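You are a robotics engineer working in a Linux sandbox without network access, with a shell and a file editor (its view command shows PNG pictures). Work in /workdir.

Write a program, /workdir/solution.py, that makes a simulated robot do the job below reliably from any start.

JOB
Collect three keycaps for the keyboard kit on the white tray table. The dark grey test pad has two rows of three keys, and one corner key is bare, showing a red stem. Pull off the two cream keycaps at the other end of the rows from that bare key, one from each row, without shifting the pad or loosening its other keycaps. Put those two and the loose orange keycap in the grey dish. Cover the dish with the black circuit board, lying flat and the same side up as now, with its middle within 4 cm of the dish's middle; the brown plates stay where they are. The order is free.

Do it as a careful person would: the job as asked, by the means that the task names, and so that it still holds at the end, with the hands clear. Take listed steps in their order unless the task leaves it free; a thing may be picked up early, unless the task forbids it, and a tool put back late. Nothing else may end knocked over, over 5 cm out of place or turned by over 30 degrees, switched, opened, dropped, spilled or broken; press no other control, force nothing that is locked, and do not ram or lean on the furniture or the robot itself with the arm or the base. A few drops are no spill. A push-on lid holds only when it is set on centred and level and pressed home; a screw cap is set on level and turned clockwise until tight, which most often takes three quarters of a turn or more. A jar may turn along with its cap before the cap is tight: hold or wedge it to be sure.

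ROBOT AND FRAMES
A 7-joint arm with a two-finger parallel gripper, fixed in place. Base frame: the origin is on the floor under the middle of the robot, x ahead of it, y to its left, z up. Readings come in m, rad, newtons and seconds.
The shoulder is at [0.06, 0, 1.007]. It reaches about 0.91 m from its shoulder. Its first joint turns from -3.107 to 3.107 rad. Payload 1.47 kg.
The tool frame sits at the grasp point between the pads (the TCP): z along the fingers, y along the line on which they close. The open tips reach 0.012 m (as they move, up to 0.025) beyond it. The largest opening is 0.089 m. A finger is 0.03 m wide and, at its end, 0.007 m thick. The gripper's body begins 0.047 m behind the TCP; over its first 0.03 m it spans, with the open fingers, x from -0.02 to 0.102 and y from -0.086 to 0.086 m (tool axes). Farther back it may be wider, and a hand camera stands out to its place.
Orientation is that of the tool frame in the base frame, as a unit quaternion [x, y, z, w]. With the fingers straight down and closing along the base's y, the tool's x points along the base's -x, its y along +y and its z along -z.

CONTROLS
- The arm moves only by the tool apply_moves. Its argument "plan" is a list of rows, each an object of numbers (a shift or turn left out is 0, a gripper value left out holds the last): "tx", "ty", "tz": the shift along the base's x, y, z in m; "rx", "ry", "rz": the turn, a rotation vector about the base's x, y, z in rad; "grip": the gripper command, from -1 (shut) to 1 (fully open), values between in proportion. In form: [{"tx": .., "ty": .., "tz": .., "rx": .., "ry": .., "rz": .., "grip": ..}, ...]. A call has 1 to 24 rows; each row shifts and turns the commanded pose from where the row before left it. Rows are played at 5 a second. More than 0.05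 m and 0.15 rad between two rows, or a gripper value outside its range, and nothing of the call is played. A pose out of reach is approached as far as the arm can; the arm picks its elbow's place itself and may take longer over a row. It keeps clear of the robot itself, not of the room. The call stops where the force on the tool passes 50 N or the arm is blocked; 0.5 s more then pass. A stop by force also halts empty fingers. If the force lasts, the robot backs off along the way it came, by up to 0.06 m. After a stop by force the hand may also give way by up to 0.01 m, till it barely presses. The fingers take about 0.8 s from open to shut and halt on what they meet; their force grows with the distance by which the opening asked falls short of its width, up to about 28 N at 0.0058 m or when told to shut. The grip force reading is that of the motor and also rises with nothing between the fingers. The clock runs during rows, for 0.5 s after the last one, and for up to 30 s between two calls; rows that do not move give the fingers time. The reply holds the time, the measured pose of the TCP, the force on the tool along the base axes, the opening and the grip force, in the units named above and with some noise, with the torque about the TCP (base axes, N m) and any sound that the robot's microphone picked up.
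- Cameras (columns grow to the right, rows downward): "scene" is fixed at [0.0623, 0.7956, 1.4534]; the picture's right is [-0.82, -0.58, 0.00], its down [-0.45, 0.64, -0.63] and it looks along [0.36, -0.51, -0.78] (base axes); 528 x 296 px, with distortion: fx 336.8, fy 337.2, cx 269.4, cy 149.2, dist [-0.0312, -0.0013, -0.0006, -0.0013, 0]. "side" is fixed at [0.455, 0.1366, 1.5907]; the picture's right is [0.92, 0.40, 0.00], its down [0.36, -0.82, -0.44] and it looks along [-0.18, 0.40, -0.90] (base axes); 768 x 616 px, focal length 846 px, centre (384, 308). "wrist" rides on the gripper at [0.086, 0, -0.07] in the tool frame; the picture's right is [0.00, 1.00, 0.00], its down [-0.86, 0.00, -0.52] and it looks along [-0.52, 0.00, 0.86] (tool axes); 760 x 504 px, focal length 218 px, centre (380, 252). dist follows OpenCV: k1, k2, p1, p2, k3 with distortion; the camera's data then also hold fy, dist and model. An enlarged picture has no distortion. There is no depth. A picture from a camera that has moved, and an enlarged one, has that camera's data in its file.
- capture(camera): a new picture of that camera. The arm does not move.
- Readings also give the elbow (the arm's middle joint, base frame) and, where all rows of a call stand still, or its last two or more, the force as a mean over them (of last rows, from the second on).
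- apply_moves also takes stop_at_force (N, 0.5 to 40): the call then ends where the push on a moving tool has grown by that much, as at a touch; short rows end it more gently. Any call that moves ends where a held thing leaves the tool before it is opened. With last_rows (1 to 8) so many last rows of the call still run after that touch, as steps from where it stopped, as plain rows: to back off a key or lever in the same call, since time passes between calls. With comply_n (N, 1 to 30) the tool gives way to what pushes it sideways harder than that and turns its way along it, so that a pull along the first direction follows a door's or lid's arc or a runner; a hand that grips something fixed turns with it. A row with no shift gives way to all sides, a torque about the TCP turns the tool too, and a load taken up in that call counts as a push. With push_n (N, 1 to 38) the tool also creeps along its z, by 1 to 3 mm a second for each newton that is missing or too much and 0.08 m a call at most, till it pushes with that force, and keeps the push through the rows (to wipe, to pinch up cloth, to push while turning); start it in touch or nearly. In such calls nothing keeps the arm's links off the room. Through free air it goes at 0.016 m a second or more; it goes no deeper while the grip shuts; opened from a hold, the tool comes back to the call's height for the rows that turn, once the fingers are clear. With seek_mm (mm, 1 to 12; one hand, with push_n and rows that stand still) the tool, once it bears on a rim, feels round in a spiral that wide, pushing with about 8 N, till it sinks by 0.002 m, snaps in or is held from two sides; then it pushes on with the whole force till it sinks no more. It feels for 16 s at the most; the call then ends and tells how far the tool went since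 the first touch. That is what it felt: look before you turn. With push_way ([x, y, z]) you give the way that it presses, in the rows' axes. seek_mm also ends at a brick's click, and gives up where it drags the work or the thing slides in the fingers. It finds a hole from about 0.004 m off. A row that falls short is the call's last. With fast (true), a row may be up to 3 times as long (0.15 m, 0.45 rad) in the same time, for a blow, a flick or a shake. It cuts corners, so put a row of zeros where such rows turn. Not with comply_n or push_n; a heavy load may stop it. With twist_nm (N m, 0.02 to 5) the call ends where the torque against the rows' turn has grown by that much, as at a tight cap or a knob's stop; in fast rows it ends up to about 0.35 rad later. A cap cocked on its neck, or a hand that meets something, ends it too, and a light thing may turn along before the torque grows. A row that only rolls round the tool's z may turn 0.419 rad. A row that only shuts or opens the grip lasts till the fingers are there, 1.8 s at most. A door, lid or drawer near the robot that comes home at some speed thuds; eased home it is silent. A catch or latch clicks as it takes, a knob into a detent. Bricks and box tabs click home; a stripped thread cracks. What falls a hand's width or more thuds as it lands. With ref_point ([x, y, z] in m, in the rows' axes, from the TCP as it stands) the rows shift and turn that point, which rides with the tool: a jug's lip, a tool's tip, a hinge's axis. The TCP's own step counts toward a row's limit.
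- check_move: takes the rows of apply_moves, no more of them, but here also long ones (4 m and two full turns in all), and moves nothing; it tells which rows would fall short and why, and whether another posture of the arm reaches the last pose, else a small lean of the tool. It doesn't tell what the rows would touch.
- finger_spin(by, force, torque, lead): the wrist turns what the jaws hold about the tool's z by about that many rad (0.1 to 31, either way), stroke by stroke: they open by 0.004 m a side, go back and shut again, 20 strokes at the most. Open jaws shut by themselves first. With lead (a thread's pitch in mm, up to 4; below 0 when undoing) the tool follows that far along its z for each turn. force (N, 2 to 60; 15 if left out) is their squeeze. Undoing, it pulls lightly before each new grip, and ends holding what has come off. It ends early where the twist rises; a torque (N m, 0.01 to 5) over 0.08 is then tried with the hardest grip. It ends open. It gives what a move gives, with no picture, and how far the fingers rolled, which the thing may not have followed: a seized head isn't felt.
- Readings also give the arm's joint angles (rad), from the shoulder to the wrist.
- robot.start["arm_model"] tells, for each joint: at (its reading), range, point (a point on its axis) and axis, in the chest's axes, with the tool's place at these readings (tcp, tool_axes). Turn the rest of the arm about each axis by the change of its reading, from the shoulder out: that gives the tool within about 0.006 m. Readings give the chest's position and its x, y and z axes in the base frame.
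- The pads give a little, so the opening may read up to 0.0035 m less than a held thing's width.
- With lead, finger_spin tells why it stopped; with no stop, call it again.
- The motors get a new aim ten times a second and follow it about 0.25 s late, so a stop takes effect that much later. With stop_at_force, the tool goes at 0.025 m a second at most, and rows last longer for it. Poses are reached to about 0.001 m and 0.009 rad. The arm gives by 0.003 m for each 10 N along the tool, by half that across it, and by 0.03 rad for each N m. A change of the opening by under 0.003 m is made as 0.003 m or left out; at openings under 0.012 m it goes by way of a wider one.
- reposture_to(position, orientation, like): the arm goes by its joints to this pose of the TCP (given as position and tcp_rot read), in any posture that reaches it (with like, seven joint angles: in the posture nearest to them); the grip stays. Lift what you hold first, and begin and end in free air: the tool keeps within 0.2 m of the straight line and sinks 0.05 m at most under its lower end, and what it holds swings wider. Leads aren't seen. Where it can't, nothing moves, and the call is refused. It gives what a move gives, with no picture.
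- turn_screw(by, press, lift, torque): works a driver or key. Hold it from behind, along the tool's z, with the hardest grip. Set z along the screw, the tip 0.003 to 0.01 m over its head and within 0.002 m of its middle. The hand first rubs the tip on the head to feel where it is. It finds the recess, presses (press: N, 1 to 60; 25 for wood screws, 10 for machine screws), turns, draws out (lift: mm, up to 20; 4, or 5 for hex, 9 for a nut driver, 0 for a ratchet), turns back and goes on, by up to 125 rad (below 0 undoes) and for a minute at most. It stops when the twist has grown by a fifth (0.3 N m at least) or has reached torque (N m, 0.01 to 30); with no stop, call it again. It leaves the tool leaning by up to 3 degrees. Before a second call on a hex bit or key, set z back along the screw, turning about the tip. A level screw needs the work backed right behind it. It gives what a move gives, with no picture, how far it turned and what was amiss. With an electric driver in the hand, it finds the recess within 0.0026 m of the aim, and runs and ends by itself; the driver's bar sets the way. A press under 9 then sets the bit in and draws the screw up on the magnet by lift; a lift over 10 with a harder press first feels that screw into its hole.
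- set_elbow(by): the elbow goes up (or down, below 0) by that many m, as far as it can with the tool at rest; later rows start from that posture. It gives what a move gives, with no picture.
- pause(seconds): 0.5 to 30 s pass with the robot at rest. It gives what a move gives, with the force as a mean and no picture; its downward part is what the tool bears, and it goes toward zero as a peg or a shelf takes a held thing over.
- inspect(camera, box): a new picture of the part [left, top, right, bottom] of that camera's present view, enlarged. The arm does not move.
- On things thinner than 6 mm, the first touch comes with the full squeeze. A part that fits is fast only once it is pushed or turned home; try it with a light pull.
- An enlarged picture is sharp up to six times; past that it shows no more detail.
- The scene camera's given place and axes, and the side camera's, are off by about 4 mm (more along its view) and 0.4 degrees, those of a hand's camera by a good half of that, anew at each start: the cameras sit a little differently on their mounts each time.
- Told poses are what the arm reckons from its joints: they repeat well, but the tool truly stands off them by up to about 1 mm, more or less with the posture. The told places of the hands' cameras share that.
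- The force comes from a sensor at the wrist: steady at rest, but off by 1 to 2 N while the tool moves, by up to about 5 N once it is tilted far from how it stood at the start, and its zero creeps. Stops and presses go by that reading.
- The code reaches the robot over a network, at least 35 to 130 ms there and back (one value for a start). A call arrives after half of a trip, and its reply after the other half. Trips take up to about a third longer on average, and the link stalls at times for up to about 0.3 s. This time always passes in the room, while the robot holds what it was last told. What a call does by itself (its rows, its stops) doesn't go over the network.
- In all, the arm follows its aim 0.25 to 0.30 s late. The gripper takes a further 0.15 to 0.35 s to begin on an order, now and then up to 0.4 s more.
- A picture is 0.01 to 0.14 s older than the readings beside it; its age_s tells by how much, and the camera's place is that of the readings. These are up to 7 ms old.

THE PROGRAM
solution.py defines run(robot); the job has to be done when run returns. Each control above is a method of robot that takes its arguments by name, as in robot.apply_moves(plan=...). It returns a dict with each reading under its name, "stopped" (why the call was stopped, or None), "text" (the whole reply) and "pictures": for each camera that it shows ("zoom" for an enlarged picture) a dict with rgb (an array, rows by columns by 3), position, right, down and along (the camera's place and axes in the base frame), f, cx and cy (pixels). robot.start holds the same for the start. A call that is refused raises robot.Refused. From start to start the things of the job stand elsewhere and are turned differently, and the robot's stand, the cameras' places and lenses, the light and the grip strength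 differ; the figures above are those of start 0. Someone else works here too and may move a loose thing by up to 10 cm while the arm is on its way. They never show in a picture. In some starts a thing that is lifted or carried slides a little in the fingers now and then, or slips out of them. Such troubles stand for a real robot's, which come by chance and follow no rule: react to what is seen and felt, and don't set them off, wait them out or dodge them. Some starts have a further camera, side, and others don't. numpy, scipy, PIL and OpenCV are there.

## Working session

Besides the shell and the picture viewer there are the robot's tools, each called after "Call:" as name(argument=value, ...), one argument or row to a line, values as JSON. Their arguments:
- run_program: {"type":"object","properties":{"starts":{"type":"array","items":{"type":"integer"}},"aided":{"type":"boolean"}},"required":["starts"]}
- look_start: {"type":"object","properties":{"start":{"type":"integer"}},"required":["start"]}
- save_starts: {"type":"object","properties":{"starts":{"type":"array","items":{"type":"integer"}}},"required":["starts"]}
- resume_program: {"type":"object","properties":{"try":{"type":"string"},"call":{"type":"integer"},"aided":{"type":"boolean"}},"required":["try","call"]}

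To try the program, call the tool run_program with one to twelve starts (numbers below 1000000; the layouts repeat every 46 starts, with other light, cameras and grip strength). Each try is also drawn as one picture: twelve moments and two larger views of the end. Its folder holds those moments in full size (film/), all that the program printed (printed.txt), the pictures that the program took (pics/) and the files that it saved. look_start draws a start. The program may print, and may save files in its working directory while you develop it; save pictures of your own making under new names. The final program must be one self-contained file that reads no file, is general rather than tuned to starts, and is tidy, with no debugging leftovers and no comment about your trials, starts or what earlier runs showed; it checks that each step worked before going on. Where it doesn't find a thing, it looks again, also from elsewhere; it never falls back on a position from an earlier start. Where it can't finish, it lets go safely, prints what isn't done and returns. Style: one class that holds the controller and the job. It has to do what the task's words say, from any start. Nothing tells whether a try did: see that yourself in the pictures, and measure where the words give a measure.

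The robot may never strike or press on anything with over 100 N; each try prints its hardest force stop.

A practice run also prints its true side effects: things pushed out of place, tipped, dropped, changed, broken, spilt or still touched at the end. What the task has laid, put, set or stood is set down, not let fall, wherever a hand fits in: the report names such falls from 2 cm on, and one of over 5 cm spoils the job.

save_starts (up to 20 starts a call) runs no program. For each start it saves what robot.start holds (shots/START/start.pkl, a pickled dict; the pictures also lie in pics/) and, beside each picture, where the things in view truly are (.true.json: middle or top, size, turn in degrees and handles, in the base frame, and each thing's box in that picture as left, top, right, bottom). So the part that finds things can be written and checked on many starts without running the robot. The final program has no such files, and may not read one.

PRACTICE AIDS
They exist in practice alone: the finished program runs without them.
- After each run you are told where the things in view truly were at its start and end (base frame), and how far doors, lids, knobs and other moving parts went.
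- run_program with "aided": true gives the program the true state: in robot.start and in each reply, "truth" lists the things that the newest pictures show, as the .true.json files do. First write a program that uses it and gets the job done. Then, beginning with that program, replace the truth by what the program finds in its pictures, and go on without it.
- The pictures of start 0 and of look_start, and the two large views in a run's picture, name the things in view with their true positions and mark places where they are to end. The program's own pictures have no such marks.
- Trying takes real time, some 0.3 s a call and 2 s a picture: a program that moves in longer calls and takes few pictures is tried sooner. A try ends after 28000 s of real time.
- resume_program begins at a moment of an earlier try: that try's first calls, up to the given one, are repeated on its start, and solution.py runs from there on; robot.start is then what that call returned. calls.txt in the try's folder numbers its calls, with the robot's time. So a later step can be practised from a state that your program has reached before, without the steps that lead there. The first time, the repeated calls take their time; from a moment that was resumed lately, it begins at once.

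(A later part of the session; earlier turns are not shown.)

```bash
cd /workdir; sed -n 1,560p dev/sol.py
```

```text
"""Collect three keycaps in the grey dish and cover the dish with the circuit board."""
import re
from itertools import chain, compress, islice

import cv2
import numpy as np
from scipy.ndimage import gaussian_filter, gaussian_filter1d
from scipy.optimize import least_squares
from scipy.spatial.transform import Rotation

UP = np.array([0.0, 0.0, 1.0])
FINGERS_DOWN = Rotation.from_quat([0, 1, 0, 0])
FULL_OPENING = 0.0888
FINGER_WIDTH, FINGER_THICKNESS = 0.030, 0.007
FINGER_FLARE = 0.005  # how much thicker a finger is at the height of the dish's rim

# Shapes in metres, each in its own frame. Heights count from the tray's floor.
TRAY_HALF, TRAY_RIM_WIDTH, TRAY_RIM_HEIGHT = np.array([0.190, 0.245]), 0.012, 0.015
DISH_HALF, DISH_WALL, DISH_HEIGHT, DISH_FLOOR = np.array([0.056, 0.046]), 0.007, 0.018, 0.004
BOARD_WIDTH, BOARD_THICKNESS, BOARD_HEIGHT = 0.076, 0.0016, 0.0076
BOARD_OUTLINE = np.array([
    (93.3, -38), (93.3, -20.3), (89, -20.3), (89, -0.5), (79.8, -0.5), (79.8, 18.3), (51, 18.3),
    (51, 38), (-66, 38), (-66, 18.8), (-51.7, 11.5), (-51.7, -0.3), (-79.5, -0.3),
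    (-79.5, -19.5), (-93.3, -19.5), (-93.3, -38)]) / 1000
# Places where the board can be pinched: how far along it, and how wide it is there.
BOARD_GRIPS = ([(along, BOARD_WIDTH) for along in np.arange(-0.045, 0.036, 0.004)]
               + [(0.069, 0.0563), (0.073, 0.0563), (0.077, 0.0563)]
               + [(-0.07, 0.0377), (-0.076, 0.0377), (-0.097, 0.0185)])
PLATES_HALF, PLATES_HEIGHT = np.array([0.095, 0.043]), 0.006
PLATES_OUTLINE = np.array([(92.5, -41.5), (92.5, 22.3), (49.5, 22.3), (49.5, 42), (-68.5, 42),
                           (-68.5, 1.8), (-95.5, 1.8), (-95.5, -41.5)]) / 1000
CAP_WIDTH, CAP_TOP_WIDTH, CAP_HEIGHT = 0.018, 0.014, 0.009
CAP_CORNERS = np.array([(x * width, y * width, z) for width, z in (
    (CAP_WIDTH, -CAP_HEIGHT), (CAP_TOP_WIDTH, CAP_HEIGHT)) for x, y in ((1, 1), (-1, 1), (-1, -1), (1, -1))]) / 2
CAP_FACES = np.array([(3, 2, 1, 0), (4, 5, 6, 7), (0, 1, 5, 4), (1, 2, 6, 5), (2, 3, 7, 6), (3, 0, 4, 7)])
CAP_TURNS = Rotation.from_euler("zxz", [(0, tilt, yaw) for tilt in (0, 180) for yaw in range(0, 90, 5)] + [
    (roll, tilt, yaw) for roll in (0, 22, 45, 68) for tilt in (25, 50, 75, 102, 125, 150)
    for yaw in range(0, 360, 12)], degrees=True).as_matrix()

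# The pad's frame lies amid the key tops, with x along the rows towards the bare key.
KEY_PITCH, KEY_HEIGHT, PAD_HEIGHT = 0.01905, 0.0135, 0.0165
SWITCH_WIDTH, SWITCH_HEIGHT, STEM_DEPTH = 0.0156, 0.0055, 0.006
PAD_HALF, PAD_MIDDLE = np.array([0.05, 0.05]), np.array([0.0, 0.0255, 0.0])
END_KEYS = np.array([(-1, -0.5), (-1, 0.5)]) * KEY_PITCH
OTHER_KEYS = np.array([(0, -0.5), (0, 0.5), (1, 0.5)]) * KEY_PITCH
BARE_KEY, KEYS_HALF = np.array([1, -0.5]) * KEY_PITCH, np.array([1.5, 1]) * KEY_PITCH
LOOSE_RISE, LEAN = 0.002, np.radians(28)
LEAD_MIDDLE, LEAD_HALF, LEAD_HEIGHT = np.array([0.005, 0.14, 0.0]), np.array([0.03, 0.06]), 0.052


class KeycapJob:
    """The controller, the vision and the steps of the job."""

    def __init__(self, robot):
        self.robot = robot
        self.reading = robot.start
        wrist = self.as_view(robot.start["pictures"]["wrist"])
        self.mount = (self.rotation.inv().apply(wrist["position"] - self.position),
                      self.rotation.inv().as_matrix() @ self.view_axes(wrist))
        self.lens = {key: wrist[key] for key in ("f", "cx", "cy")}
        self.picture_size = wrist["rgb"].shape[1::-1]
        self.camera_fix = np.zeros(6)
        self.level = None
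        self.tray = self.plates = self.board = self.dish = self.dish_home = self.pad = None
        self.grasp = self.free_force = self.stem_area = None
        self.capped, self.bare, self.pad_is_whole, self.loose_caps = list(END_KEYS), [BARE_KEY], True, 0
        self.asked = FULL_OPENING
        self.in_dish, self.losses = [], []

    # ------------------------------------------------------------------ geometry

    @staticmethod
    def wrap(angle, period=2 * np.pi):
        return (angle + period / 2) % period - period / 2

    @staticmethod
    def yawed(angle):
        cos, sin = np.cos(angle), np.sin(angle)
        return np.array([[cos, -sin, 0], [sin, cos, 0], [0, 0, 1]])

    @staticmethod
    def yaw_of(axes):
        return np.arctan2(axes[1, 0], axes[0, 0])

    @staticmethod
    def tilt_of(axes):
        return np.arccos(np.clip(axes[2, 2], -1, 1))

    @staticmethod
    def lifted(points, height=0.0):
        """Plane points with a third coordinate."""
        points = np.asarray(points, float)[..., :2]
        return np.concatenate([points, np.full(points.shape[:-1] + (1,), height)], -1)

    @staticmethod
    def rounded_box(half, radius):
        corners = []
        for quarter, sign in enumerate([(1, 1), (-1, 1), (-1, -1), (1, -1)]):
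            angle = (quarter + np.linspace(0, 1, 4)) * np.pi / 2
            corners.append((half - radius) * sign + radius * np.c_[np.cos(angle), np.sin(angle)])
        return np.vstack(corners)

    @staticmethod
    def along_outline(outline, spacing):
        """Evenly spread points of an anticlockwise polygon and their outward normals."""
        points, normals = [], []
        for start, end in zip(outline, np.roll(outline, -1, 0)):
            side, length = end - start, np.linalg.norm(end - start)
            count = max(1, round(length / spacing))
            points.append(start + (np.arange(count)[:, None] + 0.5) / count * side)
            normals.append(np.tile([side[1] / length, -side[0] / length], (count, 1)))
        return np.vstack(points), np.vstack(normals)

    @staticmethod
    def box_distance(points, pose, half):
        """Distance from a rectangle as seen from above, negative inside it."""
        beyond = np.abs((points[..., :2] - pose[0][:2]) @ pose[1][:2, :2]) - half
        return np.linalg.norm(np.maximum(beyond, 0), axis=-1) + np.minimum(beyond.max(-1), 0)

    @staticmethod
    def grid(middle, half, spacing, axes=np.eye(3)):
        steps = np.arange(-round(half / spacing), round(half / spacing) + 1) * spacing
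        return middle + steps[None, :, None] * axes[:, 0] + steps[:, None, None] * axes[:, 1]

    @staticmethod
    def tip_reach(opening):
        """How far the fingertips stand beyond the TCP; they swing on links."""
        return np.sqrt(0.055 ** 2 - (opening / 2 - 0.009) ** 2) - 0.030039

    # -------------------------------------------------------------------- motion

    @property
    def position(self):
        return np.array(self.reading["position"])

    @property
    def rotation(self):
        return Rotation.from_quat(self.reading["tcp_rot"])

    @property
    def opening(self):
        return self.reading["gripper_width"]

    @property
    def heading(self):
        return self.yaw_of((self.rotation * FINGERS_DOWN.inv()).as_matrix())

    @property
    def tips(self):
        return self.position + self.rotation.apply(UP) * self.tip_reach(self.opening)

    @property
    def holding(self):
        return self.opening > self.asked + 0.0008 and self.reading["gripper_force"] > 1.5

    @staticmethod
    def tool(axes):
        """Fingers down on a frame and closing along its y; the camera is on its -x side."""
        return Rotation.from_matrix(axes) * FINGERS_DOWN

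    @staticmethod
    def row(shift=(0, 0, 0), turn=(0, 0, 0)):
        return dict(zip(("tx", "ty", "tz", "rx", "ry", "rz"), map(float, (*shift, *turn))))

    def take(self, reading):
        """Keep a reply, and count the caps that are heard to spring off or back on."""
        self.reading = reading
        for sound in re.findall("pop|snap", str(reading.get("heard"))):
            self.loose_caps += 1 if sound == "pop" else -1

    def play(self, rows, **options):
        """Play any number of rows. Returns why they were stopped, or None."""
        for first in range(0, len(rows), 24):
            self.take(self.robot.apply_moves(plan=rows[first:first + 24], **options))
            if self.reading["stopped"]:
                break
        stop = self.reading["stopped"]
        if self.opening > self.asked + 0.003 and not self.holding:
            # The fingers are still spread, so one reading without grip force does not prove a loss.
            self.take(self.robot.pause(seconds=0.5))
        return stop

    def set_opening(self, opening):
        command = float(np.clip(2 * opening / FULL_OPENING - 1, -1, 1))
        self.asked = opening
        self.play([{"grip": command}, self.row()])

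    def force(self):
        """The mean force on the resting tool."""
        self.take(self.robot.pause(seconds=0.5))
        return np.array(self.reading["mean force"])

    def overreach(self, position, pointing=-UP, margin=0.008):
        """How far a place lies beyond what the arm reaches with its fingers pointing so."""
        to_shoulder = self.shoulder() - position + 0.247 * pointing
        along = to_shoulder @ pointing
        return np.hypot(along, np.linalg.norm(to_shoulder - along * pointing) - 0.076) - 0.6488 + margin

    def shoulder(self):
        return np.array(self.robot.start["chest position"]) + [0.06, 0, 0]

    def within_reach(self, position):
        outward = self.lifted(position - self.shoulder())
        return position - outward / np.linalg.norm(outward) * max(self.overreach(position, margin=0.02), 0)

    def wrist_turn(self, position, heading):
        """The turn to a heading that keeps the last joint in its range, and what it costs."""
        before, after = (np.arctan2(*(place - self.shoulder())[1::-1])
                         for place in (self.position, position))
        joint = self.reading["joint angles"][6] + self.wrap(after - before)
        turns = self.wrap(heading - self.heading) + 2 * np.pi * np.arange(-1, 2)
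        costs = np.abs(turns) + 60 * np.maximum(np.abs(joint - turns) - 2.85, 0)
        return turns[np.argmin(costs)], costs.min()

    def easiest(self, position, axes, count=2):
        """Of a frame's equivalent turns about its z, the one the wrist takes most easily."""
        choices = [axes @ self.yawed(2 * np.pi * k / count) for k in range(count)]
        return min(choices, key=lambda choice: self.wrist_turn(position, self.yaw_of(choice))[1])

    def move(self, position, rotation=None, step=0.04, tolerance=0.003, guarded=False):
        """Go straight to a pose. Returns whether it was reached with no touch and nothing lost."""
        rotation = self.rotation if rotation is None else rotation
        heading = self.yaw_of((rotation * FINGERS_DOWN.inv()).as_matrix())
        held, free = self.holding, np.array(self.reading["ft_force"])
        for attempt in range(4):
            shift, change = position - self.position, rotation * self.rotation.inv()
            slack = tolerance if attempt < 2 else max(tolerance, 0.0015)
            if np.linalg.norm(shift) < slack and change.magnitude() < max(4 * slack, 0.01):
                return True
            turn = (self.wrist_turn(position, heading)[0] if change.magnitude() > 0.05
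                    else self.wrap(heading - self.heading))
            lean = (Rotation.from_rotvec(-turn * UP) * change).as_rotvec()
            count = int(max(np.linalg.norm(shift) / step,
                            (abs(turn) + np.linalg.norm(lean)) / 0.14)) + 1
            path = [Rotation.from_rotvec(turn * part * UP) * Rotation.from_rotvec(lean * part)
                    for part in np.linspace(0, 1, count + 1)]
            stop = self.play([self.row(shift / count, (after * before.inv()).as_rotvec())
                              for before, after in zip(path, path[1:])] + [self.row()],
                             **({"stop_at_force": 4.0} if guarded else {}))
            if self.met_something(stop) or (held and not self.holding):
                return False
            if (free - self.reading["ft_force"]) @ shift > 5 * np.linalg.norm(shift):
                return False
        return (np.linalg.norm(position - self.position) < 0.004
                and (rotation * self.rotation.inv()).magnitude() < 0.04)

    @staticmethod
    def met_something(stop):
        return bool(stop) and "left the tool" not in stop

    def pivot(self, point, turn, shift, count):
        """Turn the tool about a point and shift it, in several rows."""
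        arm, step, rows = point - self.position, Rotation.from_rotvec(turn / count), []
        for _ in range(count):
            rows.append(self.row(arm - step.apply(arm) + shift / count, turn / count))
            arm = step.apply(arm)
        self.play(rows)

    def travel(self, position, rotation, opening=0.06):
        """Go to a pose with an empty hand: up first, then set the fingers, and over everything."""
        height = max(self.level + 0.085, position[2])
        if self.position[2] < self.level + 0.08:
            self.move(self.within_reach(self.lifted(self.position, self.level + 0.085)))
        if opening != self.asked:
            self.set_opening(opening)
        arrived = self.move(self.within_reach(self.lifted(position, height)), rotation)
        return self.move(position, rotation) if position[2] < height else arrived

    def feel(self, direction, distance, step, force=3.0):
        """Advance until something is touched. Returns whether it was."""
        goal = self.position @ direction + distance
        for attempt in range(4):
            left = goal - self.position @ direction
            if left < step:
                break
            count = int(np.ceil(left / step))
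            stop = self.play([self.row(direction * left / count)] * count, stop_at_force=force)
            if self.met_something(stop):
                return True
            if not stop:
                break
        return False

    def touch_down(self, surface, normal=UP, doubt=0.004):
        """Lower the tips onto a surface. Returns how far above it they met something."""
        if not self.feel(-normal, (self.tips - surface) @ normal - doubt, 0.002):
            self.feel(-normal, 2 * doubt + 0.001, 0.0006)
        return (self.tips - surface) @ normal

    def feel_height(self, spot, axes, doubt=0.006):
        """Touch a surface with shut fingers. Returns how much higher it lies than thought."""
        normal, error = axes[:, 2], 0.0
        if self.travel(spot + (0.03 + self.tip_reach(0)) * normal, self.tool(self.easiest(spot, axes)), 0):
            error = self.touch_down(spot, normal, doubt) + 0.0002
            self.move(self.position + 0.03 * normal)
        return error if abs(error) < doubt else 0.0

    # ------------------------------------------------------------------ pictures

    @staticmethod
    def as_view(picture):
        view = {key: np.array(value) if isinstance(value, (list, tuple)) else value
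                for key, value in picture.items()}
        view["clear"] = np.ones(view["rgb"].shape[:2], np.uint8)
        return view

    @staticmethod
    def view_axes(view):
        return np.array([view["right"], view["down"], view["along"]]).T

    def corrected(self, view, fix):
        """A view with its camera shifted and turned, in the camera's own axes."""
        axes = self.view_axes(view)
        right, down, along = (axes @ Rotation.from_rotvec(fix[3:]).as_matrix()).T
        return dict(view, position=view["position"] + axes @ fix[:3],
                    right=right, down=down, along=along)

    def project(self, view, points):
        local = (points - view["position"]) @ self.view_axes(view)
        x, y = np.moveaxis(local[..., :2] / np.maximum(local[..., 2:], 0.005), -1, 0)
        if view.get("dist") is not None:
            k1, k2, p1, p2, k3 = view["dist"]
            square = np.minimum(x * x + y * y, 2.0)
            gain = 1 + k1 * square + k2 * square ** 2 + k3 * square ** 3
            x, y = (x * gain + 2 * p1 * x * y + p2 * (square + 2 * x * x),
                    y * gain + 2 * p2 * x * y + p1 * (square + 2 * y * y))
        return np.stack([view["f"] * x + view["cx"], view.get("fy", view["f"]) * y + view["cy"]], -1)

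    def onto_plane(self, view, pixels, pose):
        """Where the rays through pixels of an undistorted view meet a frame's xy plane."""
        rays = self.lifted((pixels - [view["cx"], view["cy"]]) / view["f"], 1.0)
        rays, eye = rays @ self.view_axes(view).T @ pose[1], (view["position"] - pose[0]) @ pose[1]
        return eye[..., :2] - rays[..., :2] * eye[..., 2:] / rays[..., 2:]

    def sample(self, view, points):
        """The colours at a table of points, and which of the points the view shows."""
        image = view["rgb"].astype(np.float32)
        pixels = (self.project(view, points) - 0.5).astype(np.float32)
        stride = np.median(np.linalg.norm(np.diff(pixels, axis=1), axis=-1))
        if stride > 1.3:
            image = cv2.GaussianBlur(image, (0, 0), 0.4 * min(stride, 4))
        return (cv2.remap(image, pixels, None, cv2.INTER_LINEAR, borderMode=cv2.BORDER_REPLICATE),
                cv2.remap(view["clear"], pixels, None, cv2.INTER_NEAREST) > 0)

    def hide(self, view, points):
        """Mark the part of a view behind a convex body as not seen."""
        pixels = np.clip(self.project(view, points), -20000, 20000).astype(np.int32)
        cv2.fillConvexPoly(view["clear"], cv2.convexHull(pixels), 0)

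    def look(self, point=None, radius=None):
        """A wrist picture, enlarged around a point if one is given, with the hand masked."""
        picture = None
        if point is not None:
            right, down, along = (self.rotation.as_matrix() @ self.mount[1]).T
            camera = dict(self.lens, right=right, down=down, along=along,
                          position=self.position + self.rotation.apply(self.mount[0]))
            box = self.zoom_box(camera, point, radius, self.picture_size)
            if box:
                picture = self.robot.inspect(camera="wrist", box=box)["pictures"]["zoom"]
        picture = picture or self.robot.capture(camera="wrist")["pictures"]["wrist"]
        view = self.corrected(self.as_view(picture), self.camera_fix)
        inner, tip = self.opening / 2 - 0.004, self.tip_reach(self.opening) + 0.004
        for side in (1, -1):
            finger = [(x, side * y, z) for x in (-0.019, 0.019) for y, z in (
                (inner, tip), (inner + 0.016, tip), (inner, -0.047), (inner + 0.045, -0.03))]
            self.hide(view, self.position + self.rotation.apply(finger))
        body = [(x, y, z) for x, z in ((0.038, -0.047), (-0.02, -0.08)) for y in (-0.3, 0.3)]
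        self.hide(view, self.position + self.rotation.apply(body))
        return view

    def zoom_box(self, camera, point, radius, size):
        pixels = self.project(camera, point + self.lifted(self.rounded_box(np.full(2, radius), radius)))
        low, high = np.clip(pixels.min(0), 0, size), np.clip(pixels.max(0), 0, size)
        return [int(value) for value in (*low, *high)] if (high - low).min() > 30 else None

    def fixed_views(self, point, radius):
        """Enlarged pictures of a place from whichever fixed cameras the room has."""
        for name, picture in self.robot.start["pictures"].items():
            if name != "wrist":
                camera = self.as_view(picture)
                box = self.zoom_box(camera, point, radius, camera["rgb"].shape[1::-1])
                if box:
                    yield self.as_view(self.robot.inspect(camera=name, box=box)["pictures"]["zoom"])

    def view_of_pad(self, height, radius):
        axes = self.easiest(*self.pad)
        self.travel(self.within_reach(self.pad[0] + 0.035 * axes[:, 0] + height * UP), self.tool(axes))
        return self.look(self.pad[0], radius)

    def views_around(self, point, height, radius, ahead):
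        """Pictures of a place from above and from each of four sides, the easiest first."""
        def stand(axes):
            return point + ahead * axes[:, 0] + height * UP

        for axes in sorted((self.yawed(self.heading + quarter * np.pi / 2) for quarter in range(4)), key=lambda axes: (
                self.wrist_turn(point, self.yaw_of(axes))[1] + 60 * max(self.overreach(stand(axes), margin=0.02), 0))):
            self.travel(self.within_reach(stand(axes)), self.tool(axes))
            yield self.look(point, radius)

    def surveys(self):
        """Wide pictures of the tray, each from another place."""
        middle, axes = self.tray
        near = np.sign((self.shoulder() - middle) @ axes[:, 1]) * axes[:, 1]
        axes = self.easiest(middle, axes)
        for across, nearer, height, turn in ((0.02, 0.12, 0.24, 0), (0.12, 0.08, 0.2, 0),
                                             (-0.02, 0.1, 0.24, np.pi), (0, -0.05, 0.18, np.pi / 2)):
            place = self.lifted(middle + across * axes[:, 0] + nearer * near, self.level + height)
            self.travel(self.within_reach(place), self.tool(axes @ self.yawed(turn)))
            view = self.look()
            if self.spot_tray(view, middle, 0.04):
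                self.fit_tray(view)
            yield view

    # ------------------------------------------------------------------ outlines

    def match_outline(self, view, outline, middle, half, spacing, yaws, channel, sign, least_seen=0.75):
        """Search a level square for an outline. Returns its score and pose.

        The sign is 1 for a shape darker than its ground, -1 for a lighter one, and 0 for a thin
        rim that may look either way.
        """
        points, normals = self.along_outline(outline, spacing / 2)
        radius = int(np.linalg.norm(outline, axis=1).max() / spacing) + 2
        places = self.grid(middle, half + radius * spacing, spacing)
        image, seen = self.sample(view, places)
        shade = gaussian_filter(np.log(image[..., channel] + 10), 0.7 if sign else 0.3)
        slope = (cv2.Sobel(shade, -1, 1, 0) + 1j * cv2.Sobel(shade, -1, 0, 1)) / 8
        seen = cv2.erode(seen.astype(np.float32), np.ones((5, 5), np.uint8))
        if sign:
            slope = sign * seen * slope / np.hypot(np.abs(slope), 0.1)
        else:
            sharp = slope * seen - gaussian_filter(slope * seen, 1.5)
            slope = seen * gaussian_filter(sharp ** 2, 0.8) / (gaussian_filter(np.abs(sharp) ** 2, 0.8) + 0.0002)
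        fields = [slope.real.astype(np.float32), slope.imag.astype(np.float32), seen]
        best = (-1.0, None)
        for yaw in yaws:
            axes = self.yawed(yaw)
            columns, rows = (np.round(points @ axes[:2, :2].T / spacing).astype(int) + radius).T
            facing = (normals @ [1, 1j] * np.exp(1j * yaw)) ** (1 if sign else 2)
            sums = []
            for field, weights in zip(fields, (facing.real, facing.imag, 1.0)):
                kernel = np.zeros((2 * radius + 1,) * 2, np.float32)
                np.add.at(kernel, (rows, columns), weights / len(points))
                sums.append(cv2.matchTemplate(field, kernel, cv2.TM_CCORR))
            scores = (sums[0] + sums[1]) / np.maximum(sums[2], least_seen)
            row, column = np.unravel_index(np.argmax(scores), scores.shape)
            if scores[row, column] > best[0]:
                best = (float(scores[row, column]), (places[row + radius, column + radius], axes))
        return best

    def find_edges(self, view, pose, points, normals, reach, channel, sign, thickness):
        """The sharpest step across an outline near each of its points, as pixels."""
        middle, axes = pose
        pixel = np.linalg.norm(middle - view["position"]) / view["f"]
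        offsets = np.linspace(-reach, reach, 41)
        facing = ((((view["position"] - middle) @ axes)[:2] - points) * normals).sum(1) > 0
        points = np.c_[points, -thickness * facing]
        across = self.lifted(normals)
        image, seen = self.sample(
            view, middle + (points[:, None] + offsets[:, None] * across[:, None]) @ axes.T)
        shade = sign * image[..., channel]
        blur = max(1.0, 0.7 * pixel / (offsets[1] - offsets[0]))
        slope = gaussian_filter1d(shade, blur, axis=1, order=1)
        relative = slope / (gaussian_filter1d(image[..., channel], blur, axis=1) + 10) ** 1.3
        peak = np.argmax((relative * np.exp(-0.5 * (offsets / reach) ** 2))[:, 3:-3], 1) + 3
        index, around = np.arange(len(points)), peak[:, None] + np.arange(-3, 4)
        weights = np.maximum(slope[index[:, None], around], 1e-6) ** 2
        found = points + across * ((weights * offsets[around]).sum(1) / weights.sum(1))[:, None]
        outer, inner = (image[index, np.clip(peak + k, 0, 40), channel] + 10 for k in (8, -8))
        good = seen.all(1) & ((outer / inner) ** sign > 1.2)
        pixels = self.project(view, middle + found[good] @ axes.T)
        return pixels, points[good], normals[good], seen.all(1).sum()

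    def fit_outline(self, views, outline, pose, channel, sign, thickness, freedom):
        """Fit a pose to the edges in views, given how freely it may shift and turn.

        Returns the share of the visible outline that agrees, and the pose.
        """
        points, normals = self.along_outline(outline, 0.003)
        pixel = np.linalg.norm(pose[0] - views[0]["position"]) / views[0]["f"]
        for reach in np.maximum([0.008, 0.004, 0.002, 0.002], 2.5 * pixel):
            edges = [self.find_edges(view, pose, points, normals, reach, channel, sign, thickness)
                     for view in views]
            if sum(len(edge[0]) for edge in edges) < 20:
                return 0.0, pose

            def moved(change):
                return pose[0] + change[:3], Rotation.from_rotvec(change[3:]).as_matrix() @ pose[1]

            def misfit(change):
                middle, axes = moved(change)
                gaps = []
                for view, (pixels, model, across, _) in zip(views, edges):
                    planes = (middle + model[:, 2:] * axes[:, 2], axes)
                    gaps.append(((self.onto_plane(view, pixels, planes) - model[:, :2]) * across).sum(1))
                return np.r_[np.concatenate(gaps) / (0.15 * reach), change / freedom]

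            fit = least_squares(misfit, np.zeros(6), loss="cauchy", x_scale=[0.001] * 3 + [0.01] * 3)
            pose = moved(fit.x)
        return (np.abs(fit.fun[:-6]) < 2.5).sum() / sum(edge[3] for edge in edges), pose

    # ------------------------------------------------------ tray, board and dish

    def spot_board(self, view, middle, half, spacing, heights, yaws=np.radians(np.arange(0, 360, 4))):
        """The board's rough pose in a view, searched at several heights, and its score."""
        return max((self.match_outline(view, BOARD_OUTLINE, self.lifted(middle, height), half, spacing,
                                       yaws, 0, 1, 0.5 if self.dish else 0.75)
                    for height in heights), key=lambda match: match[0])

    def fit_board(self, views, pose, may_tilt=False):
        tilt = 1.0 if may_tilt else 1e-5
        return self.fit_outline(views, BOARD_OUTLINE, pose, 0, 1, BOARD_THICKNESS,
                                np.array([1, 1, 0.05, tilt, tilt, 1]))

    def board_sightings(self):
        """Places that may hold the board: first by the start pictures, then all round."""
        heights = self.position[2] - np.array([0.31, 0.25, 0.19])
        matches = [self.spot_board(self.as_view(picture), self.shoulder(), 0.8, 0.005, heights)
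                   for picture in self.robot.start["pictures"].values()]
        for score, pose in sorted(matches, key=lambda match: -match[0]):
            if score > 0.65:
                yield pose[0]
        start = np.arctan2(*(self.position - self.shoulder())[1::-1])
        for turn in (0, 0.6, 1.2, 0.3, -0.6, -1.2):
            yield self.lifted(self.shoulder() + 0.45 * self.yawed(start + turn)[:, 0], heights[1])

    def find_tray(self):
        """Find the board, and from it the tray and the height of its floor."""
        height = self.position[2]
        for place in self.board_sightings():
            self.move(self.within_reach(self.lifted(place, height)))
            view = self.look()
            score, pose = self.spot_board(view, place, 0.25, 0.004, place[2] + np.arange(-0.06, 0.07, 0.02))
            if score < 0.7:
                continue
            close = self.look(pose[0], 0.13)
            for _ in range(2):
                agreement, pose = self.fit_board([close], pose)
            if agreement < 0.7:
                continue
            self.board = self.plates = pose
            self.level = pose[0][2] - BOARD_HEIGHT
            if self.spot_tray(view, pose[0], 0.2):
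                return True
        return False

    def spot_tray(self, view, middle, half):
        outline = self.rounded_box(TRAY_HALF, 0.012)
        score, pose = self.match_outline(view, outline, self.lifted(middle, self.level + TRAY_RIM_HEIGHT),
                                         half, 0.004, np.radians(np.arange(0, 180, 2)), 2, -1, 0.6)
        if score > 0.45:
            self.tray = pose
        return score > 0.45

    def fit_tray(self, view):
        """Set the tray's rim right where a view shows it."""
        agreement, pose = self.fit_outline([view], self.rounded_box(TRAY_HALF, 0.012), self.tray, 2, -1, 0.0,
                                           np.array([0.003, 0.003, 1e-6, 1e-5, 1e-5, 0.002]))
        if agreement > 0.5:
            self.tray = pose
```

```bash
cd /workdir; sed -n 560,1080p dev/sol.py
```

```text
            self.tray = pose

    def masked(self, view, *bodies):
        """A copy of a view in which the pad and any further convex bodies count as not seen."""
        view = dict(view, clear=view["clear"].copy())
        if self.pad:
            middle, axes = self.pad_case()
            corners = self.rounded_box(PAD_HALF + 0.003, 0.004)
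            bodies += (middle + np.vstack([self.lifted(corners, z) for z in (0, -PAD_HEIGHT)]) @ axes.T,)
        for body in bodies:
            self.hide(view, body)
        return view

    def board_body(self, pose):
        return pose[0] + self.lifted(BOARD_OUTLINE * [1.03, 1.08]) @ pose[1].T

    def beside_dish(self, view):
        """A view without the dish, whose shade is as dark as the board."""
        if self.dish is None:
            return view
        rim = self.dish_rim(self.dish)
        return self.masked(view, np.vstack([rim + 0.002 * UP, rim - DISH_HEIGHT * UP]))

    def spot_dish(self, view, middle, half, least_seen=0.75, yaws=np.radians(np.arange(0, 180, 3))):
        """The score and the pose of the dish's rim near a place in a view."""
        return self.match_outline(
            self.masked(view, self.board_body(self.board)), self.rounded_box(DISH_HALF, 0.01),
            self.lifted(middle, self.level + DISH_HEIGHT), half, 0.0015, yaws, 1, 0, least_seen)

    def dish_rim(self, pose):
        return pose[0] + self.lifted(self.along_outline(self.rounded_box(DISH_HALF, 0.01), 0.005)[0]) @ pose[1].T

    def dish_fits(self, pose):
        """Whether the dish could stand at a pose."""
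        return self.clearance(self.dish_rim(pose), self.level, dish=False).min() > -0.008

    def track_dish(self, views, reach=0.13):
        """Follow the dish into the first of some views that shows it.

        Returns how far it lies from where it was last seen, or None if none does.
        """
        middle, axes = self.dish
        for view in views:
            score, pose = self.spot_dish(view, middle, 0.009, 0.45, self.yaw_of(axes) + np.radians(np.arange(-6, 7, 2)))
            if score < 0.85 and reach:
                other_score, other = self.spot_dish(view, middle, reach, 0.6)
                if other_score > max(score + 0.05, 0.7) and self.dish_fits(other):
                    score, pose = other_score, other
            if score > 0.62:
                turn = self.wrap(self.yaw_of(pose[1]) - self.yaw_of(axes), np.pi)
                self.dish = pose[0], axes @ self.yawed(turn)
                return np.linalg.norm(pose[0] - middle) + 0.05 * abs(turn)
        return None

    def views_of_dish(self):
        """Pictures that need no move, as when something is held."""
        yield self.look()
        yield from self.fixed_views(self.dish[0], 0.2)

    def dish_sightings(self):
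        """Places that may hold the dish: the last one, then those that wide pictures suggest."""
        if self.dish:
            yield self.dish
        for view in self.surveys():
            score, pose = self.spot_dish(view, self.tray[0], 0.2)
            if score > 0.6 and self.dish_fits(pose):
                yield pose

    def find_dish(self, added=0):
        """Find the dish with a free hand and see what it holds. Returns whether it was found."""
        for self.dish in self.dish_sightings():
            for _ in range(3):
                views = self.views_around(self.dish[0], 0.09, 0.085, 0.055)
                view = next(views)
                drift = self.track_dish([view])
                if drift is None:
                    break
                if drift < 0.015:
                    self.dish_home = self.dish[0] if self.dish_home is None else self.dish_home
                    self.count_caps(chain([view], views), len(self.in_dish) + added)
                    return True
        return False

    def count_caps(self, views, expected):
        """Note the caps in the dish; while fewer show than expected, look from another side."""
        (middle, axes), caps = self.dish, []
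        for view in views:
            caps = max(caps, self.spot_caps(view, middle, 0.06, self.lies_in_dish), key=len)
            if len(caps) >= expected:
                break
        self.in_dish = [((centre - middle) @ axes, axes.T @ turn) for _, centre, turn in caps]

    def lies_in_dish(self, place):
        return self.box_distance(place, self.dish, DISH_HALF) < -0.008

    def caps_in_dish(self):
        middle, axes = self.dish
        return [(middle + axes @ centre, axes @ turn) for centre, turn in self.in_dish]

    def plan_nudge(self, points, margin):
        """The shortest push that takes the dish clear of some points: its length and its axes (y)."""
        middle, frame = self.dish
        room = min(self.clearance(self.dish_rim(self.dish), self.level, dish=False).min(), 0.002) - 0.001
        for distance in np.arange(0.006, 0.036, 0.002):
            for axes in (frame @ self.yawed(quarter * np.pi / 2) for quarter in range(4)):
                pose = middle + distance * axes[:, 1], frame
                if (self.box_distance(points, pose, DISH_HALF).min() > margin + 0.002
                        and self.overreach(pose[0] + 0.04 * axes[:, 1] + 0.035 * UP, margin=0.003) < 0
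                        and self.clearance(self.dish_rim(pose), self.level, dish=False).min() > room
                        and np.linalg.norm(pose[0] - self.dish_home) < max(
                            0.035, np.linalg.norm(middle - self.dish_home) + 0.02)):
                    return distance, axes
        return None

    def make_room(self, points, margin):
        """Ease the dish aside from within if it stands where the fingers have to go.

        Returns whether it did so.
        """
        plan = self.box_distance(points, self.dish, DISH_HALF).min() < margin and self.plan_nudge(points, margin)
        if not plan:
            return False
        distance, axes = plan
        wall = np.abs(axes[:, 1] @ self.dish[1][:, :2]) @ DISH_HALF
        caps = [cap[0] for cap in self.caps_in_dish()]
        start = max((self.dish[0] + (wall - 0.016) * axes[:, 1] + offset * axes[:, 0] - 0.006 * UP
                     for offset in (0, -0.006, 0.006, -0.012, 0.012)), key=lambda place: min(
            self.clearance(place + self.finger_prints(0) @ axes.T, self.level + DISH_FLOOR, caps).min(), 0.001))
        start = start + self.tip_reach(0) * UP
        if (self.travel(start + 0.015 * UP, self.tool(self.easiest(start, axes)), 0)
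                and not self.feel(-UP, self.position[2] - start[2], 0.0015, 2.0)):
            self.feel(axes[:, 1], distance + 0.016 - FINGER_THICKNESS - 0.002, 0.003)
            self.move(self.position - 0.004 * axes[:, 1], tolerance=0.002)
        self.move(self.position + 0.03 * UP, step=0.01)
        self.find_dish()
        return True

    # ------------------------------------------------------------------- the pad

    @staticmethod
    def redness(image):
        red, green, blue = np.moveaxis(np.log(image + 6), -1, 0)
        return red - np.maximum(green, blue) - 0.8 * np.abs(green - blue)

    def spot_pad(self, view, least_score):
        """The pad's rough pose in a wide view, from a red stem beside light caps on a dark case."""
        spacing = 0.001
        places = self.grid(self.lifted(self.tray[0], self.level + PAD_HEIGHT + KEY_HEIGHT), 0.28, spacing)
        image, seen = self.sample(view, places)
        seen &= self.box_distance(places, self.tray, TRAY_HALF) < 0.02
        red = cv2.GaussianBlur(self.redness(image), (0, 0), 1.2) * seen
        shade = np.log(cv2.blur(image.mean(2), (7, 7)) + 10)
        case = np.array([(x, y) for x in np.arange(-0.03, 0.031, 0.01) for y in (0.028, 0.058)]
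                        + [(x, y) for x in (-0.036, 0.036) for y in np.arange(-0.01, 0.03, 0.01)])
        turns = np.array([self.yawed(yaw) for yaw in np.radians(np.arange(0, 360, 3))])
        layout = np.einsum("aij,nj->ani", turns[:, :2, :2], np.vstack([OTHER_KEYS, case]) - BARE_KEY)
        best = (least_score, None)
        for row, column in np.argwhere((red == cv2.dilate(red, np.ones((9, 9)))) & (red > 0.25)):
            for nudge in self.grid(np.zeros(3), 0.002, 0.002).reshape(-1, 3):
                index = np.round((layout + nudge[:2]) / spacing).astype(int) + (column, row)
                index = np.clip(index, 0, len(shade) - 1)
                caps, dark = np.split(shade[index[..., 1], index[..., 0]], [len(OTHER_KEYS)], 1)
                scores = ((caps.min(1) + caps.mean(1)) / 2 - np.percentile(dark, 90, axis=1)
                          + min(red[row, column], 0.5))
                if scores.max() > best[0]:
                    axes = turns[np.argmax(scores)]
                    best = (scores.max(), (places[row, column] + nudge - axes @ self.lifted(BARE_KEY), axes))
        return best[1]

    def find_legends(self, view, with_ends):
        """The pixels of the digits that a view shows on the pad, and their keys."""
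        spacing = 0.00015
        places = self.grid(self.pad[0], 0.042, spacing, self.pad[1])
        image, seen = self.sample(view, places)
        shade = cv2.GaussianBlur(image.mean(2), (0, 0), 1.0)
        paper = cv2.morphologyEx(shade, cv2.MORPH_CLOSE, cv2.getStructuringElement(cv2.MORPH_ELLIPSE, (17, 17)))
        ink = 1 - shade / (paper + 1)
        count, labels, stats, _ = cv2.connectedComponentsWithStats((ink > 0.22).astype(np.uint8))
        light, digits = np.percentile(paper, 90), []
        for label in range(1, count):
            width, height = stats[label, 2:4] * spacing
            if 0.0025 < width < 0.008 and 0.0045 < height < 0.009 and stats[label, 4] * spacing ** 2 > 4e-6:
                blot = cv2.dilate((labels == label).astype(np.uint8), np.ones((5, 5), np.uint8)) > 0
                ground = paper[blot]
                if ground.min() > 0.6 * ground.max() and ground.mean() > 0.45 * light and seen[blot].all():
                    digits.append(np.average(places[blot], 0, np.maximum(ink[blot] - 0.08, 0)))
        keys = np.vstack([END_KEYS, OTHER_KEYS])
        offsets = ((np.reshape(digits, (-1, 3)) - self.pad[0]) @ self.pad[1])[:, None, :2] - keys
        shifts = sorted(offsets.reshape(-1, 2), key=np.linalg.norm)
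        pairs = max((np.argwhere(np.linalg.norm(offsets - shift, axis=2) < 0.003)
                     for shift in shifts if np.linalg.norm(shift) < 0.016), key=len, default=np.zeros((0, 2), int))
        if not with_ends:
            pairs = pairs[pairs[:, 1] >= len(END_KEYS)]
        return self.project(view, np.reshape(digits, (-1, 3))[pairs[:, 0]]), keys[pairs[:, 1]]

    def fit_pad(self, sightings):
        """Fit the pad's pose together with the wrist camera's true place on its mount.

        Returns the usual misfit of the digits, the pose and the change to the camera.
        """
        def moved(change):
            return self.pad[0] + change[6:9], Rotation.from_rotvec(change[9:]).as_matrix() @ self.pad[1]

        def misfit(change):
            gaps = [self.onto_plane(self.corrected(view, change[:6]), pixels, moved(change)) - keys
                    for view, pixels, keys in sightings]
            return np.r_[np.vstack(gaps).ravel() / 0.0002,
                         (self.camera_fix + change[:6]) / ([0.002] * 3 + [0.004] * 3)]

        fit = least_squares(misfit, np.zeros(12), x_scale=0.001)
        fit = least_squares(misfit, fit.x, x_scale=0.001, loss="cauchy", f_scale=1.5)
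        return 0.0002 * np.median(np.abs(fit.fun[:-6])), moved(fit.x), fit.x[:6]

    def measure_pad(self):
        """Look at the keys from three sides; this also calibrates the wrist camera."""
        self.pad = self.spot_pad(self.view_of_pad(0.12, 0.1), 1.0) or self.pad
        middle, yaw = self.pad[0], self.yaw_of(self.pad[1])
        side = min((1, -1), key=lambda side: self.wrist_turn(middle, yaw)[1]
                   + 9 * self.crosses_stop(middle, yaw, side * np.pi))
        sightings = []
        for turn, height in ((0, 0.12), (0, 0.06), (np.pi / 2, 0.06), (np.pi, 0.06)):
            self.travel(self.within_reach(middle + height * UP), self.tool(self.yawed(yaw + side * turn)))
            view = self.look(middle, 0.05)
            pixels, keys = self.find_legends(view, self.pad_is_whole)
            if len(keys) >= 3:
                sightings.append((view, pixels, keys))
        if len(sightings) < 3:
            return False
        misfit, pose, change = self.fit_pad(sightings)
        if misfit > 0.0004:
            return False
        self.camera_fix = self.camera_fix + change
        # No picture tells how high the camera sits on the hand, but a touch of the case does.
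        error = self.feel_height(pose[0] + pose[1] @ (-0.012, 0.034, -KEY_HEIGHT), pose[1], 0.014)
        self.pad = pose[0] + error * UP, pose[1]
        self.camera_fix[:3] -= error * self.mount[1][2]
        return True

    def crosses_stop(self, position, heading, turn):
        """Whether the last joint would meet its stop in a turn that starts at a heading."""
        joint = self.wrap(np.arctan2(*(position - self.shoulder())[1::-1]) - heading - np.pi)
        return abs(joint - turn) > np.pi

    def track_pad(self, view, least):
        """Follow a small shift of the pad in a close view. Returns whether it is still there."""
        pixels, keys = self.find_legends(view, self.pad_is_whole)
        if len(keys) < least:
            return False
        shifts = self.onto_plane(view, pixels, self.pad) - keys
        shift = np.median(shifts, axis=0)
        if np.linalg.norm(shift) > 0.005 or np.median(np.linalg.norm(shifts - shift, axis=1)) > 0.0008:
            return False
        self.pad = self.pad[0] + self.pad[1] @ self.lifted(shift), self.pad[1]
        return True

    def find_pad(self):
        """Find and measure the pad. Returns a close view of its keys, or None."""
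        known = self.pad
        if known:
            view = self.view_of_pad(0.08, 0.05)
            if self.track_pad(view, 3):
                return view
        for wide in self.surveys():
            self.pad = self.spot_pad(wide, 0.6)
            if self.pad and self.measure_pad():
                view = self.view_of_pad(0.08, 0.05)
                self.stem_area = self.red_area(view, self.pad_point(BARE_KEY, -STEM_DEPTH))
                if self.stem_area > 5e-6:
                    return view
        self.pad = known
        return None

    def red_area(self, view, place):
        image, _ = self.sample(view, self.grid(place, 0.007, 0.0005, self.pad[1]))
        return (self.redness(image) > 0.35).sum() * 0.0005 ** 2

    def shows_stem(self, view, place):
        return (self.box_distance(place, self.pad, KEYS_HALF) < 0.003
                and self.red_area(view, place) > 0.3 * self.stem_area)

    def read_keys(self, view):
        """Note which end keys are bare and which bear their caps squarely.

        Returns the places of those that are neither, as when a cap has fallen back askew.
        """
        self.capped, self.bare, askew = [], [BARE_KEY], []
        legends = self.find_legends(view, True)[1].tolist()
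        for key in END_KEYS:
            if self.shows_stem(view, self.pad_point(key, -STEM_DEPTH)):
                self.bare.append(key)
            elif key.tolist() in legends or not self.losses:
                self.capped.append(key)
            else:
                askew.append(self.pad_point(key))
        return askew

    def pad_point(self, key, height=0.0):
        return self.pad[0] + self.pad[1] @ self.lifted(key, height)

    def lower_to_keys(self, key, offset, axes, opening):
        """Bring the open fingertips to just short of a place by a key, correcting by the digits.

        Returns that place, or None if the way was not free.
        """
        def short_of(distance):
            return self.pad_point(key) + offset + (distance + self.tip_reach(opening)) * axes[:, 2]

        axes = min((axes, axes @ self.yawed(np.pi)), key=lambda choice: (
            self.wrist_turn(self.pad[0], self.yaw_of(choice))[1] + 5 * (choice[:, 0] @ self.pad[1][:, 0] > 0)))
        depth = -offset @ axes[:, 2]
        self.set_opening(opening)
        if (self.move(short_of(depth + 0.02), self.tool(axes), 0.02, 0.0015)
                and self.track_pad(self.look(self.pad[0], 0.045), 1)
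                and self.move(short_of(depth + 0.005), self.tool(axes), 0.008, 0.0007, guarded=True)):
            self.free_force = self.force()
            return self.pad_point(key) + offset
        return None

    def back_off(self):
        self.move(self.position - 0.025 * self.rotation.apply(UP), step=0.008)

    def loosen_caps(self):
        """Spring the end caps from their stems and leave them resting there.

        The pad is lighter than a straight pull. A squeeze across both rows puts no load on it, and
        the fingers then lever the caps past their catch while their heels hold the case down.
        """
        along, across, normal = self.pad[1].T
        offset = -0.008 * along - KEY_HEIGHT * normal
        if self.make_room(self.pad_point(END_KEYS.mean(0)) + offset + self.finger_prints(0.043) @ self.pad[1].T, 0.003):
            return
        spot = self.lower_to_keys(END_KEYS.mean(0), offset, self.pad[1], 0.043)
        if spot is not None and self.touch_down(spot, normal, 0.003) < 0.003:
            self.pad_is_whole = False
            self.set_opening(0.027)
            heel = self.tips - FINGER_WIDTH / 2 * along
            self.play([self.row(-0.0013 * normal)] * 3)
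            self.pivot(heel, -np.radians(3.5) * across, np.zeros(3), 3)
            self.set_opening(0.043)
        self.back_off()

    def leaning_axes(self, key, lean):
        """The pad's axes, tipped away from the other row."""
        return Rotation.from_rotvec(-np.sign(key[1]) * lean * self.pad[1][:, 0]).as_matrix() @ self.pad[1]

    def choose_key(self, failed):
        """The end key that a leaning hand gets at best."""
        def cost(key):
            top, axes = self.pad_point(key), self.leaning_axes(key, LEAN)
            finger = top + np.array([(x, 0.022 * np.sign(key[1]), 0) for x in (0.008, -0.022)]) @ self.pad[1].T
            return (1000 * max(self.overreach(top + 0.05 * axes[:, 2], -axes[:, 2]), 0)
                    + 300 * max(0.004 - self.box_distance(finger, self.dish, DISH_HALF).min(), 0)
                    + sum(0.8 for old in failed if (old == key).all()) + 0.5 * (key[1] < 0))

        return min(self.capped, key=cost)

    def pinch_cap(self, key, crowded):
        """Pinch a cap that rests on its stem. Returns whether it is held.

        Beside the other cap the hand has to lean, so that one finger gets past the top edge while
        the other, standing on the case, gets below the skirt.
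        """
        along, _, normal = self.pad[1].T
        lean, opening = LEAN * crowded, 0.023
        axes = self.leaning_axes(key, lean)
        offset = LOOSE_RISE * normal - 0.008 * along
        if crowded:
            middle = (CAP_WIDTH - CAP_TOP_WIDTH) / 4 * np.cos(lean) + CAP_HEIGHT / 2 * np.sin(lean)
            depth = (KEY_HEIGHT + LOOSE_RISE - (middle + opening / 2 + FINGER_THICKNESS) * np.sin(lean)) / np.cos(lean)
            offset += np.sign(key[1]) * (middle - 0.0004) * axes[:, 1] - depth * axes[:, 2]
        else:
            offset -= 0.007 * normal
        spot = self.lower_to_keys(key, offset, axes, opening)
        if spot is None:
            return False
        if crowded:
            if not -0.004 < self.touch_down(spot, axes[:, 2]) < 0.003:
                return False
            self.play([self.row(-0.0008 * axes[:, 2])])
        elif self.feel(-normal, (self.tips - spot) @ normal, 0.001):
            return False
        self.set_opening(0.011)
        return 0.0135 < self.opening < 0.0205

    def draw_cap_off(self):
        """Lift the pinched cap along its stem. Returns whether it hangs free of the pad."""
        normal, start = self.pad[1][:, 2], self.position
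        for rise in (0.003, 0.003):
            self.play([self.row(rise / 2 * normal)] * 2)
            if not self.holding:
                return False
            if (self.force() - self.free_force) @ normal < -1.8:
                self.move(start, step=0.002, tolerance=0.001)
                self.loose_caps = min(self.loose_caps, 1)
                return False
        return True

    def pull_cap(self, key, crowded):
        """Take a loosened cap. Returns whether it hangs in the upright hand, clear of the keys."""
        if not (self.pinch_cap(key, crowded) and self.draw_cap_off()):
            if self.holding:
                self.set_opening(0.023)
            self.back_off()
            return False
        self.move(self.position + (self.carry_height() - self.tips[2]) * UP - 0.012 * self.pad[1][:, 0], step=0.005)
        if self.holding:
            self.move(self.lifted(self.tips, self.carry_height() + self.tip_reach(self.opening)),
                      self.tool(self.yawed(self.heading)), step=0.02)
        return self.holding

    def carry_height(self):
        """A height for the fingertips that lets a held cap just clear the keys."""
        if self.pad is None:
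            return self.level + PAD_HEIGHT + KEY_HEIGHT + 0.011
        corners = self.pad[0] + self.lifted(self.rounded_box(KEYS_HALF, 0)) @ self.pad[1].T
        return corners[:, 2].max() + 0.011

    # ---------------------------------------------------------------- loose caps

    @staticmethod
    def orangeness(image):
        red, green, blue = np.moveaxis(np.log(image + 8), -1, 0)
        return np.minimum(red - blue, 3.5 * (red - green)) - 2 * np.maximum(red - green - 0.85, 0)

    def pad_case(self):
        return self.pad[0] + self.pad[1] @ (PAD_MIDDLE - KEY_HEIGHT * UP), self.pad[1]

    def pad_height(self, points, depth):
        """The height over some places of the plane that lies so far under the key tops."""
        middle, axes = self.pad
        return middle[2] - ((points - middle)[..., :2] @ axes[:2, 2] + depth) / axes[2, 2]

    def floor_at(self, points):
        """The height of whatever a small thing at each of some places lies on."""
        from_rim = self.box_distance(points, self.dish, DISH_HALF)
        return np.select([np.abs(from_rim) < 0.004, from_rim < 0,
                          self.box_distance(points, self.pad, KEYS_HALF) < 0,
                          self.box_distance(points, self.pad_case(), PAD_HALF) < 0,
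                          self.box_distance(points, self.plates, PLATES_HALF) < -0.004],
                         [self.level + DISH_HEIGHT, self.level + DISH_FLOOR, self.pad_height(points, CAP_HEIGHT),
                          self.pad_height(points, KEY_HEIGHT), self.level + BOARD_HEIGHT], self.level)

    def obstacles(self, points, dish=True):
        """For each thing on the tray, the distance of some points from it and its height."""
        things = [(-self.box_distance(points, self.tray, TRAY_HALF - TRAY_RIM_WIDTH), TRAY_RIM_HEIGHT),
                  (self.box_distance(points, self.plates, PLATES_HALF), PLATES_HEIGHT)]
        if dish and self.dish:
            wall = np.maximum(self.box_distance(points, self.dish, DISH_HALF + 0.001),
                              -self.box_distance(points, self.dish, DISH_HALF - DISH_WALL))
            things.append((wall, DISH_HEIGHT))
        if self.pad:
            case = np.clip(self.pad_height(points.reshape(-1, 3).mean(0), KEY_HEIGHT) - self.level, 0.012, 0.03)
            things.append((self.box_distance(points, self.pad_case(), PAD_HALF), case))
            for keys, width, height in (([*OTHER_KEYS, *self.capped], CAP_WIDTH, KEY_HEIGHT),
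                                        ([BARE_KEY, *END_KEYS], SWITCH_WIDTH, SWITCH_HEIGHT)):
                things += [(self.box_distance(points, (self.pad_point(key), self.pad[1]), width / 2), case + height)
                           for key in keys]
        return things

    def clearance(self, points, floor, caps=(), dish=True):
        """The distance of points from some caps and from everything that stands higher than a floor."""
        return np.min([np.full(points.shape[:-1], 1.0)]
                      + [np.linalg.norm(points[..., :2] - cap[:2], axis=-1) - 0.012 for cap in caps]
                      + [distance for distance, height in self.obstacles(points, dish)
                         if self.level + height > floor + 0.002], 0)

    def ground(self, points, dish):
        """The height of the highest thing under some points; the dish counts as full of caps."""
        things = self.obstacles(points, dish)
        things.append((self.box_distance(points, self.dish, DISH_HALF), dish * (DISH_FLOOR + CAP_HEIGHT)))
        return self.level + max((height for distance, height in things if distance.min() < 0.002), default=0)

    def finger_prints(self, opening):
        """Points along the edges of both fingertips, in the frame that tool() takes."""
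        return np.array([(x, side * y, 0) for x in np.linspace(-0.5, 0.5, 7) * FINGER_WIDTH for side in (1, -1)
                         for y in (opening / 2, opening / 2 + FINGER_THICKNESS)])

    def spot_orange(self, view):
        """The orange cap's rough place in a wide view, or None."""
        places = self.grid(self.lifted(self.tray[0], self.level + 0.006), 0.25, 0.001)
        image, seen = self.sample(view, places)
        colour = cv2.blur(self.orangeness(image), (7, 7))
        ring = cv2.getStructuringElement(cv2.MORPH_ELLIPSE, (47, 47)).astype(np.float32)
        ring[7:-7, 7:-7] = 0
        scores = cv2.erode(colour, np.ones((5, 5))) - cv2.filter2D(colour, -1, ring / ring.sum())
        scores *= seen & (self.box_distance(places, self.tray, TRAY_HALF) < -0.008)
        return places[np.unravel_index(np.argmax(scores), scores.shape)] if scores.max() > 0.55 else None

    def cap_clues(self, view, places):
        """Two maps of a view: its edges, as sharpness and twice their angle, and its dark print."""
        image, seen = self.sample(view, places)
        shade = cv2.GaussianBlur(np.log(image + 10), (0, 0), 0.6)
        ink = cv2.morphologyEx(shade[..., 0], cv2.MORPH_BLACKHAT, np.ones((5, 5), np.uint8))
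        shade -= cv2.GaussianBlur(shade, (0, 0), 4)
        slope = (cv2.Sobel(shade, -1, 1, 0) + 1j * cv2.Sobel(shade, -1, 0, 1)) / 8
        power = gaussian_filter((np.abs(slope) ** 2).mean(2), 1.0)
        edges = seen * gaussian_filter((slope ** 2).mean(2), 1.0) / (power + 0.008 ** 2)
        return edges.astype(np.complex64), seen * gaussian_filter(np.clip(2 * ink - 0.3, 0, 1), 4)

    @staticmethod
    def cap_sketch(corners, eye, height):
        """A cap as seen on a level plane, in complex numbers.

        Returns the starts and the ends of its visible edges, and the middle of its top if that shows.
        """
        flat = (eye + (corners - eye) * (height - eye[2]) / (corners[:, 2:] - eye[2]))[:, :2] @ [1, 1j]
        sides = np.diff(flat[CAP_FACES])
        shown = (sides[:, 0].conj() * sides[:, 1]).imag > 0
        edges = {tuple(sorted((face[k - 1], face[k]))) for face in CAP_FACES[shown].tolist() for k in range(4)}
        return *flat[np.array(sorted(edges))].T, flat[CAP_FACES[1]].mean() if shown[1] else None

    def match_caps(self, views, near, half, stride):
        """For each place of a small level square, the cap lying there that fits best: score, centre, axes."""
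        spacing, middle = 0.0005, near + 0.006 * UP
        shifts = self.grid(np.zeros(3), half, stride).reshape(-1, 3)
        corners = CAP_CORNERS @ CAP_TURNS.transpose(0, 2, 1)
        centres = near - corners[..., 2:].min(1) * UP
        places = self.grid(middle, half + 0.022, spacing)

        def cell(offset):
            return (np.round(offset.real / spacing) + len(places) * np.round(offset.imag / spacing)).astype(int)
```

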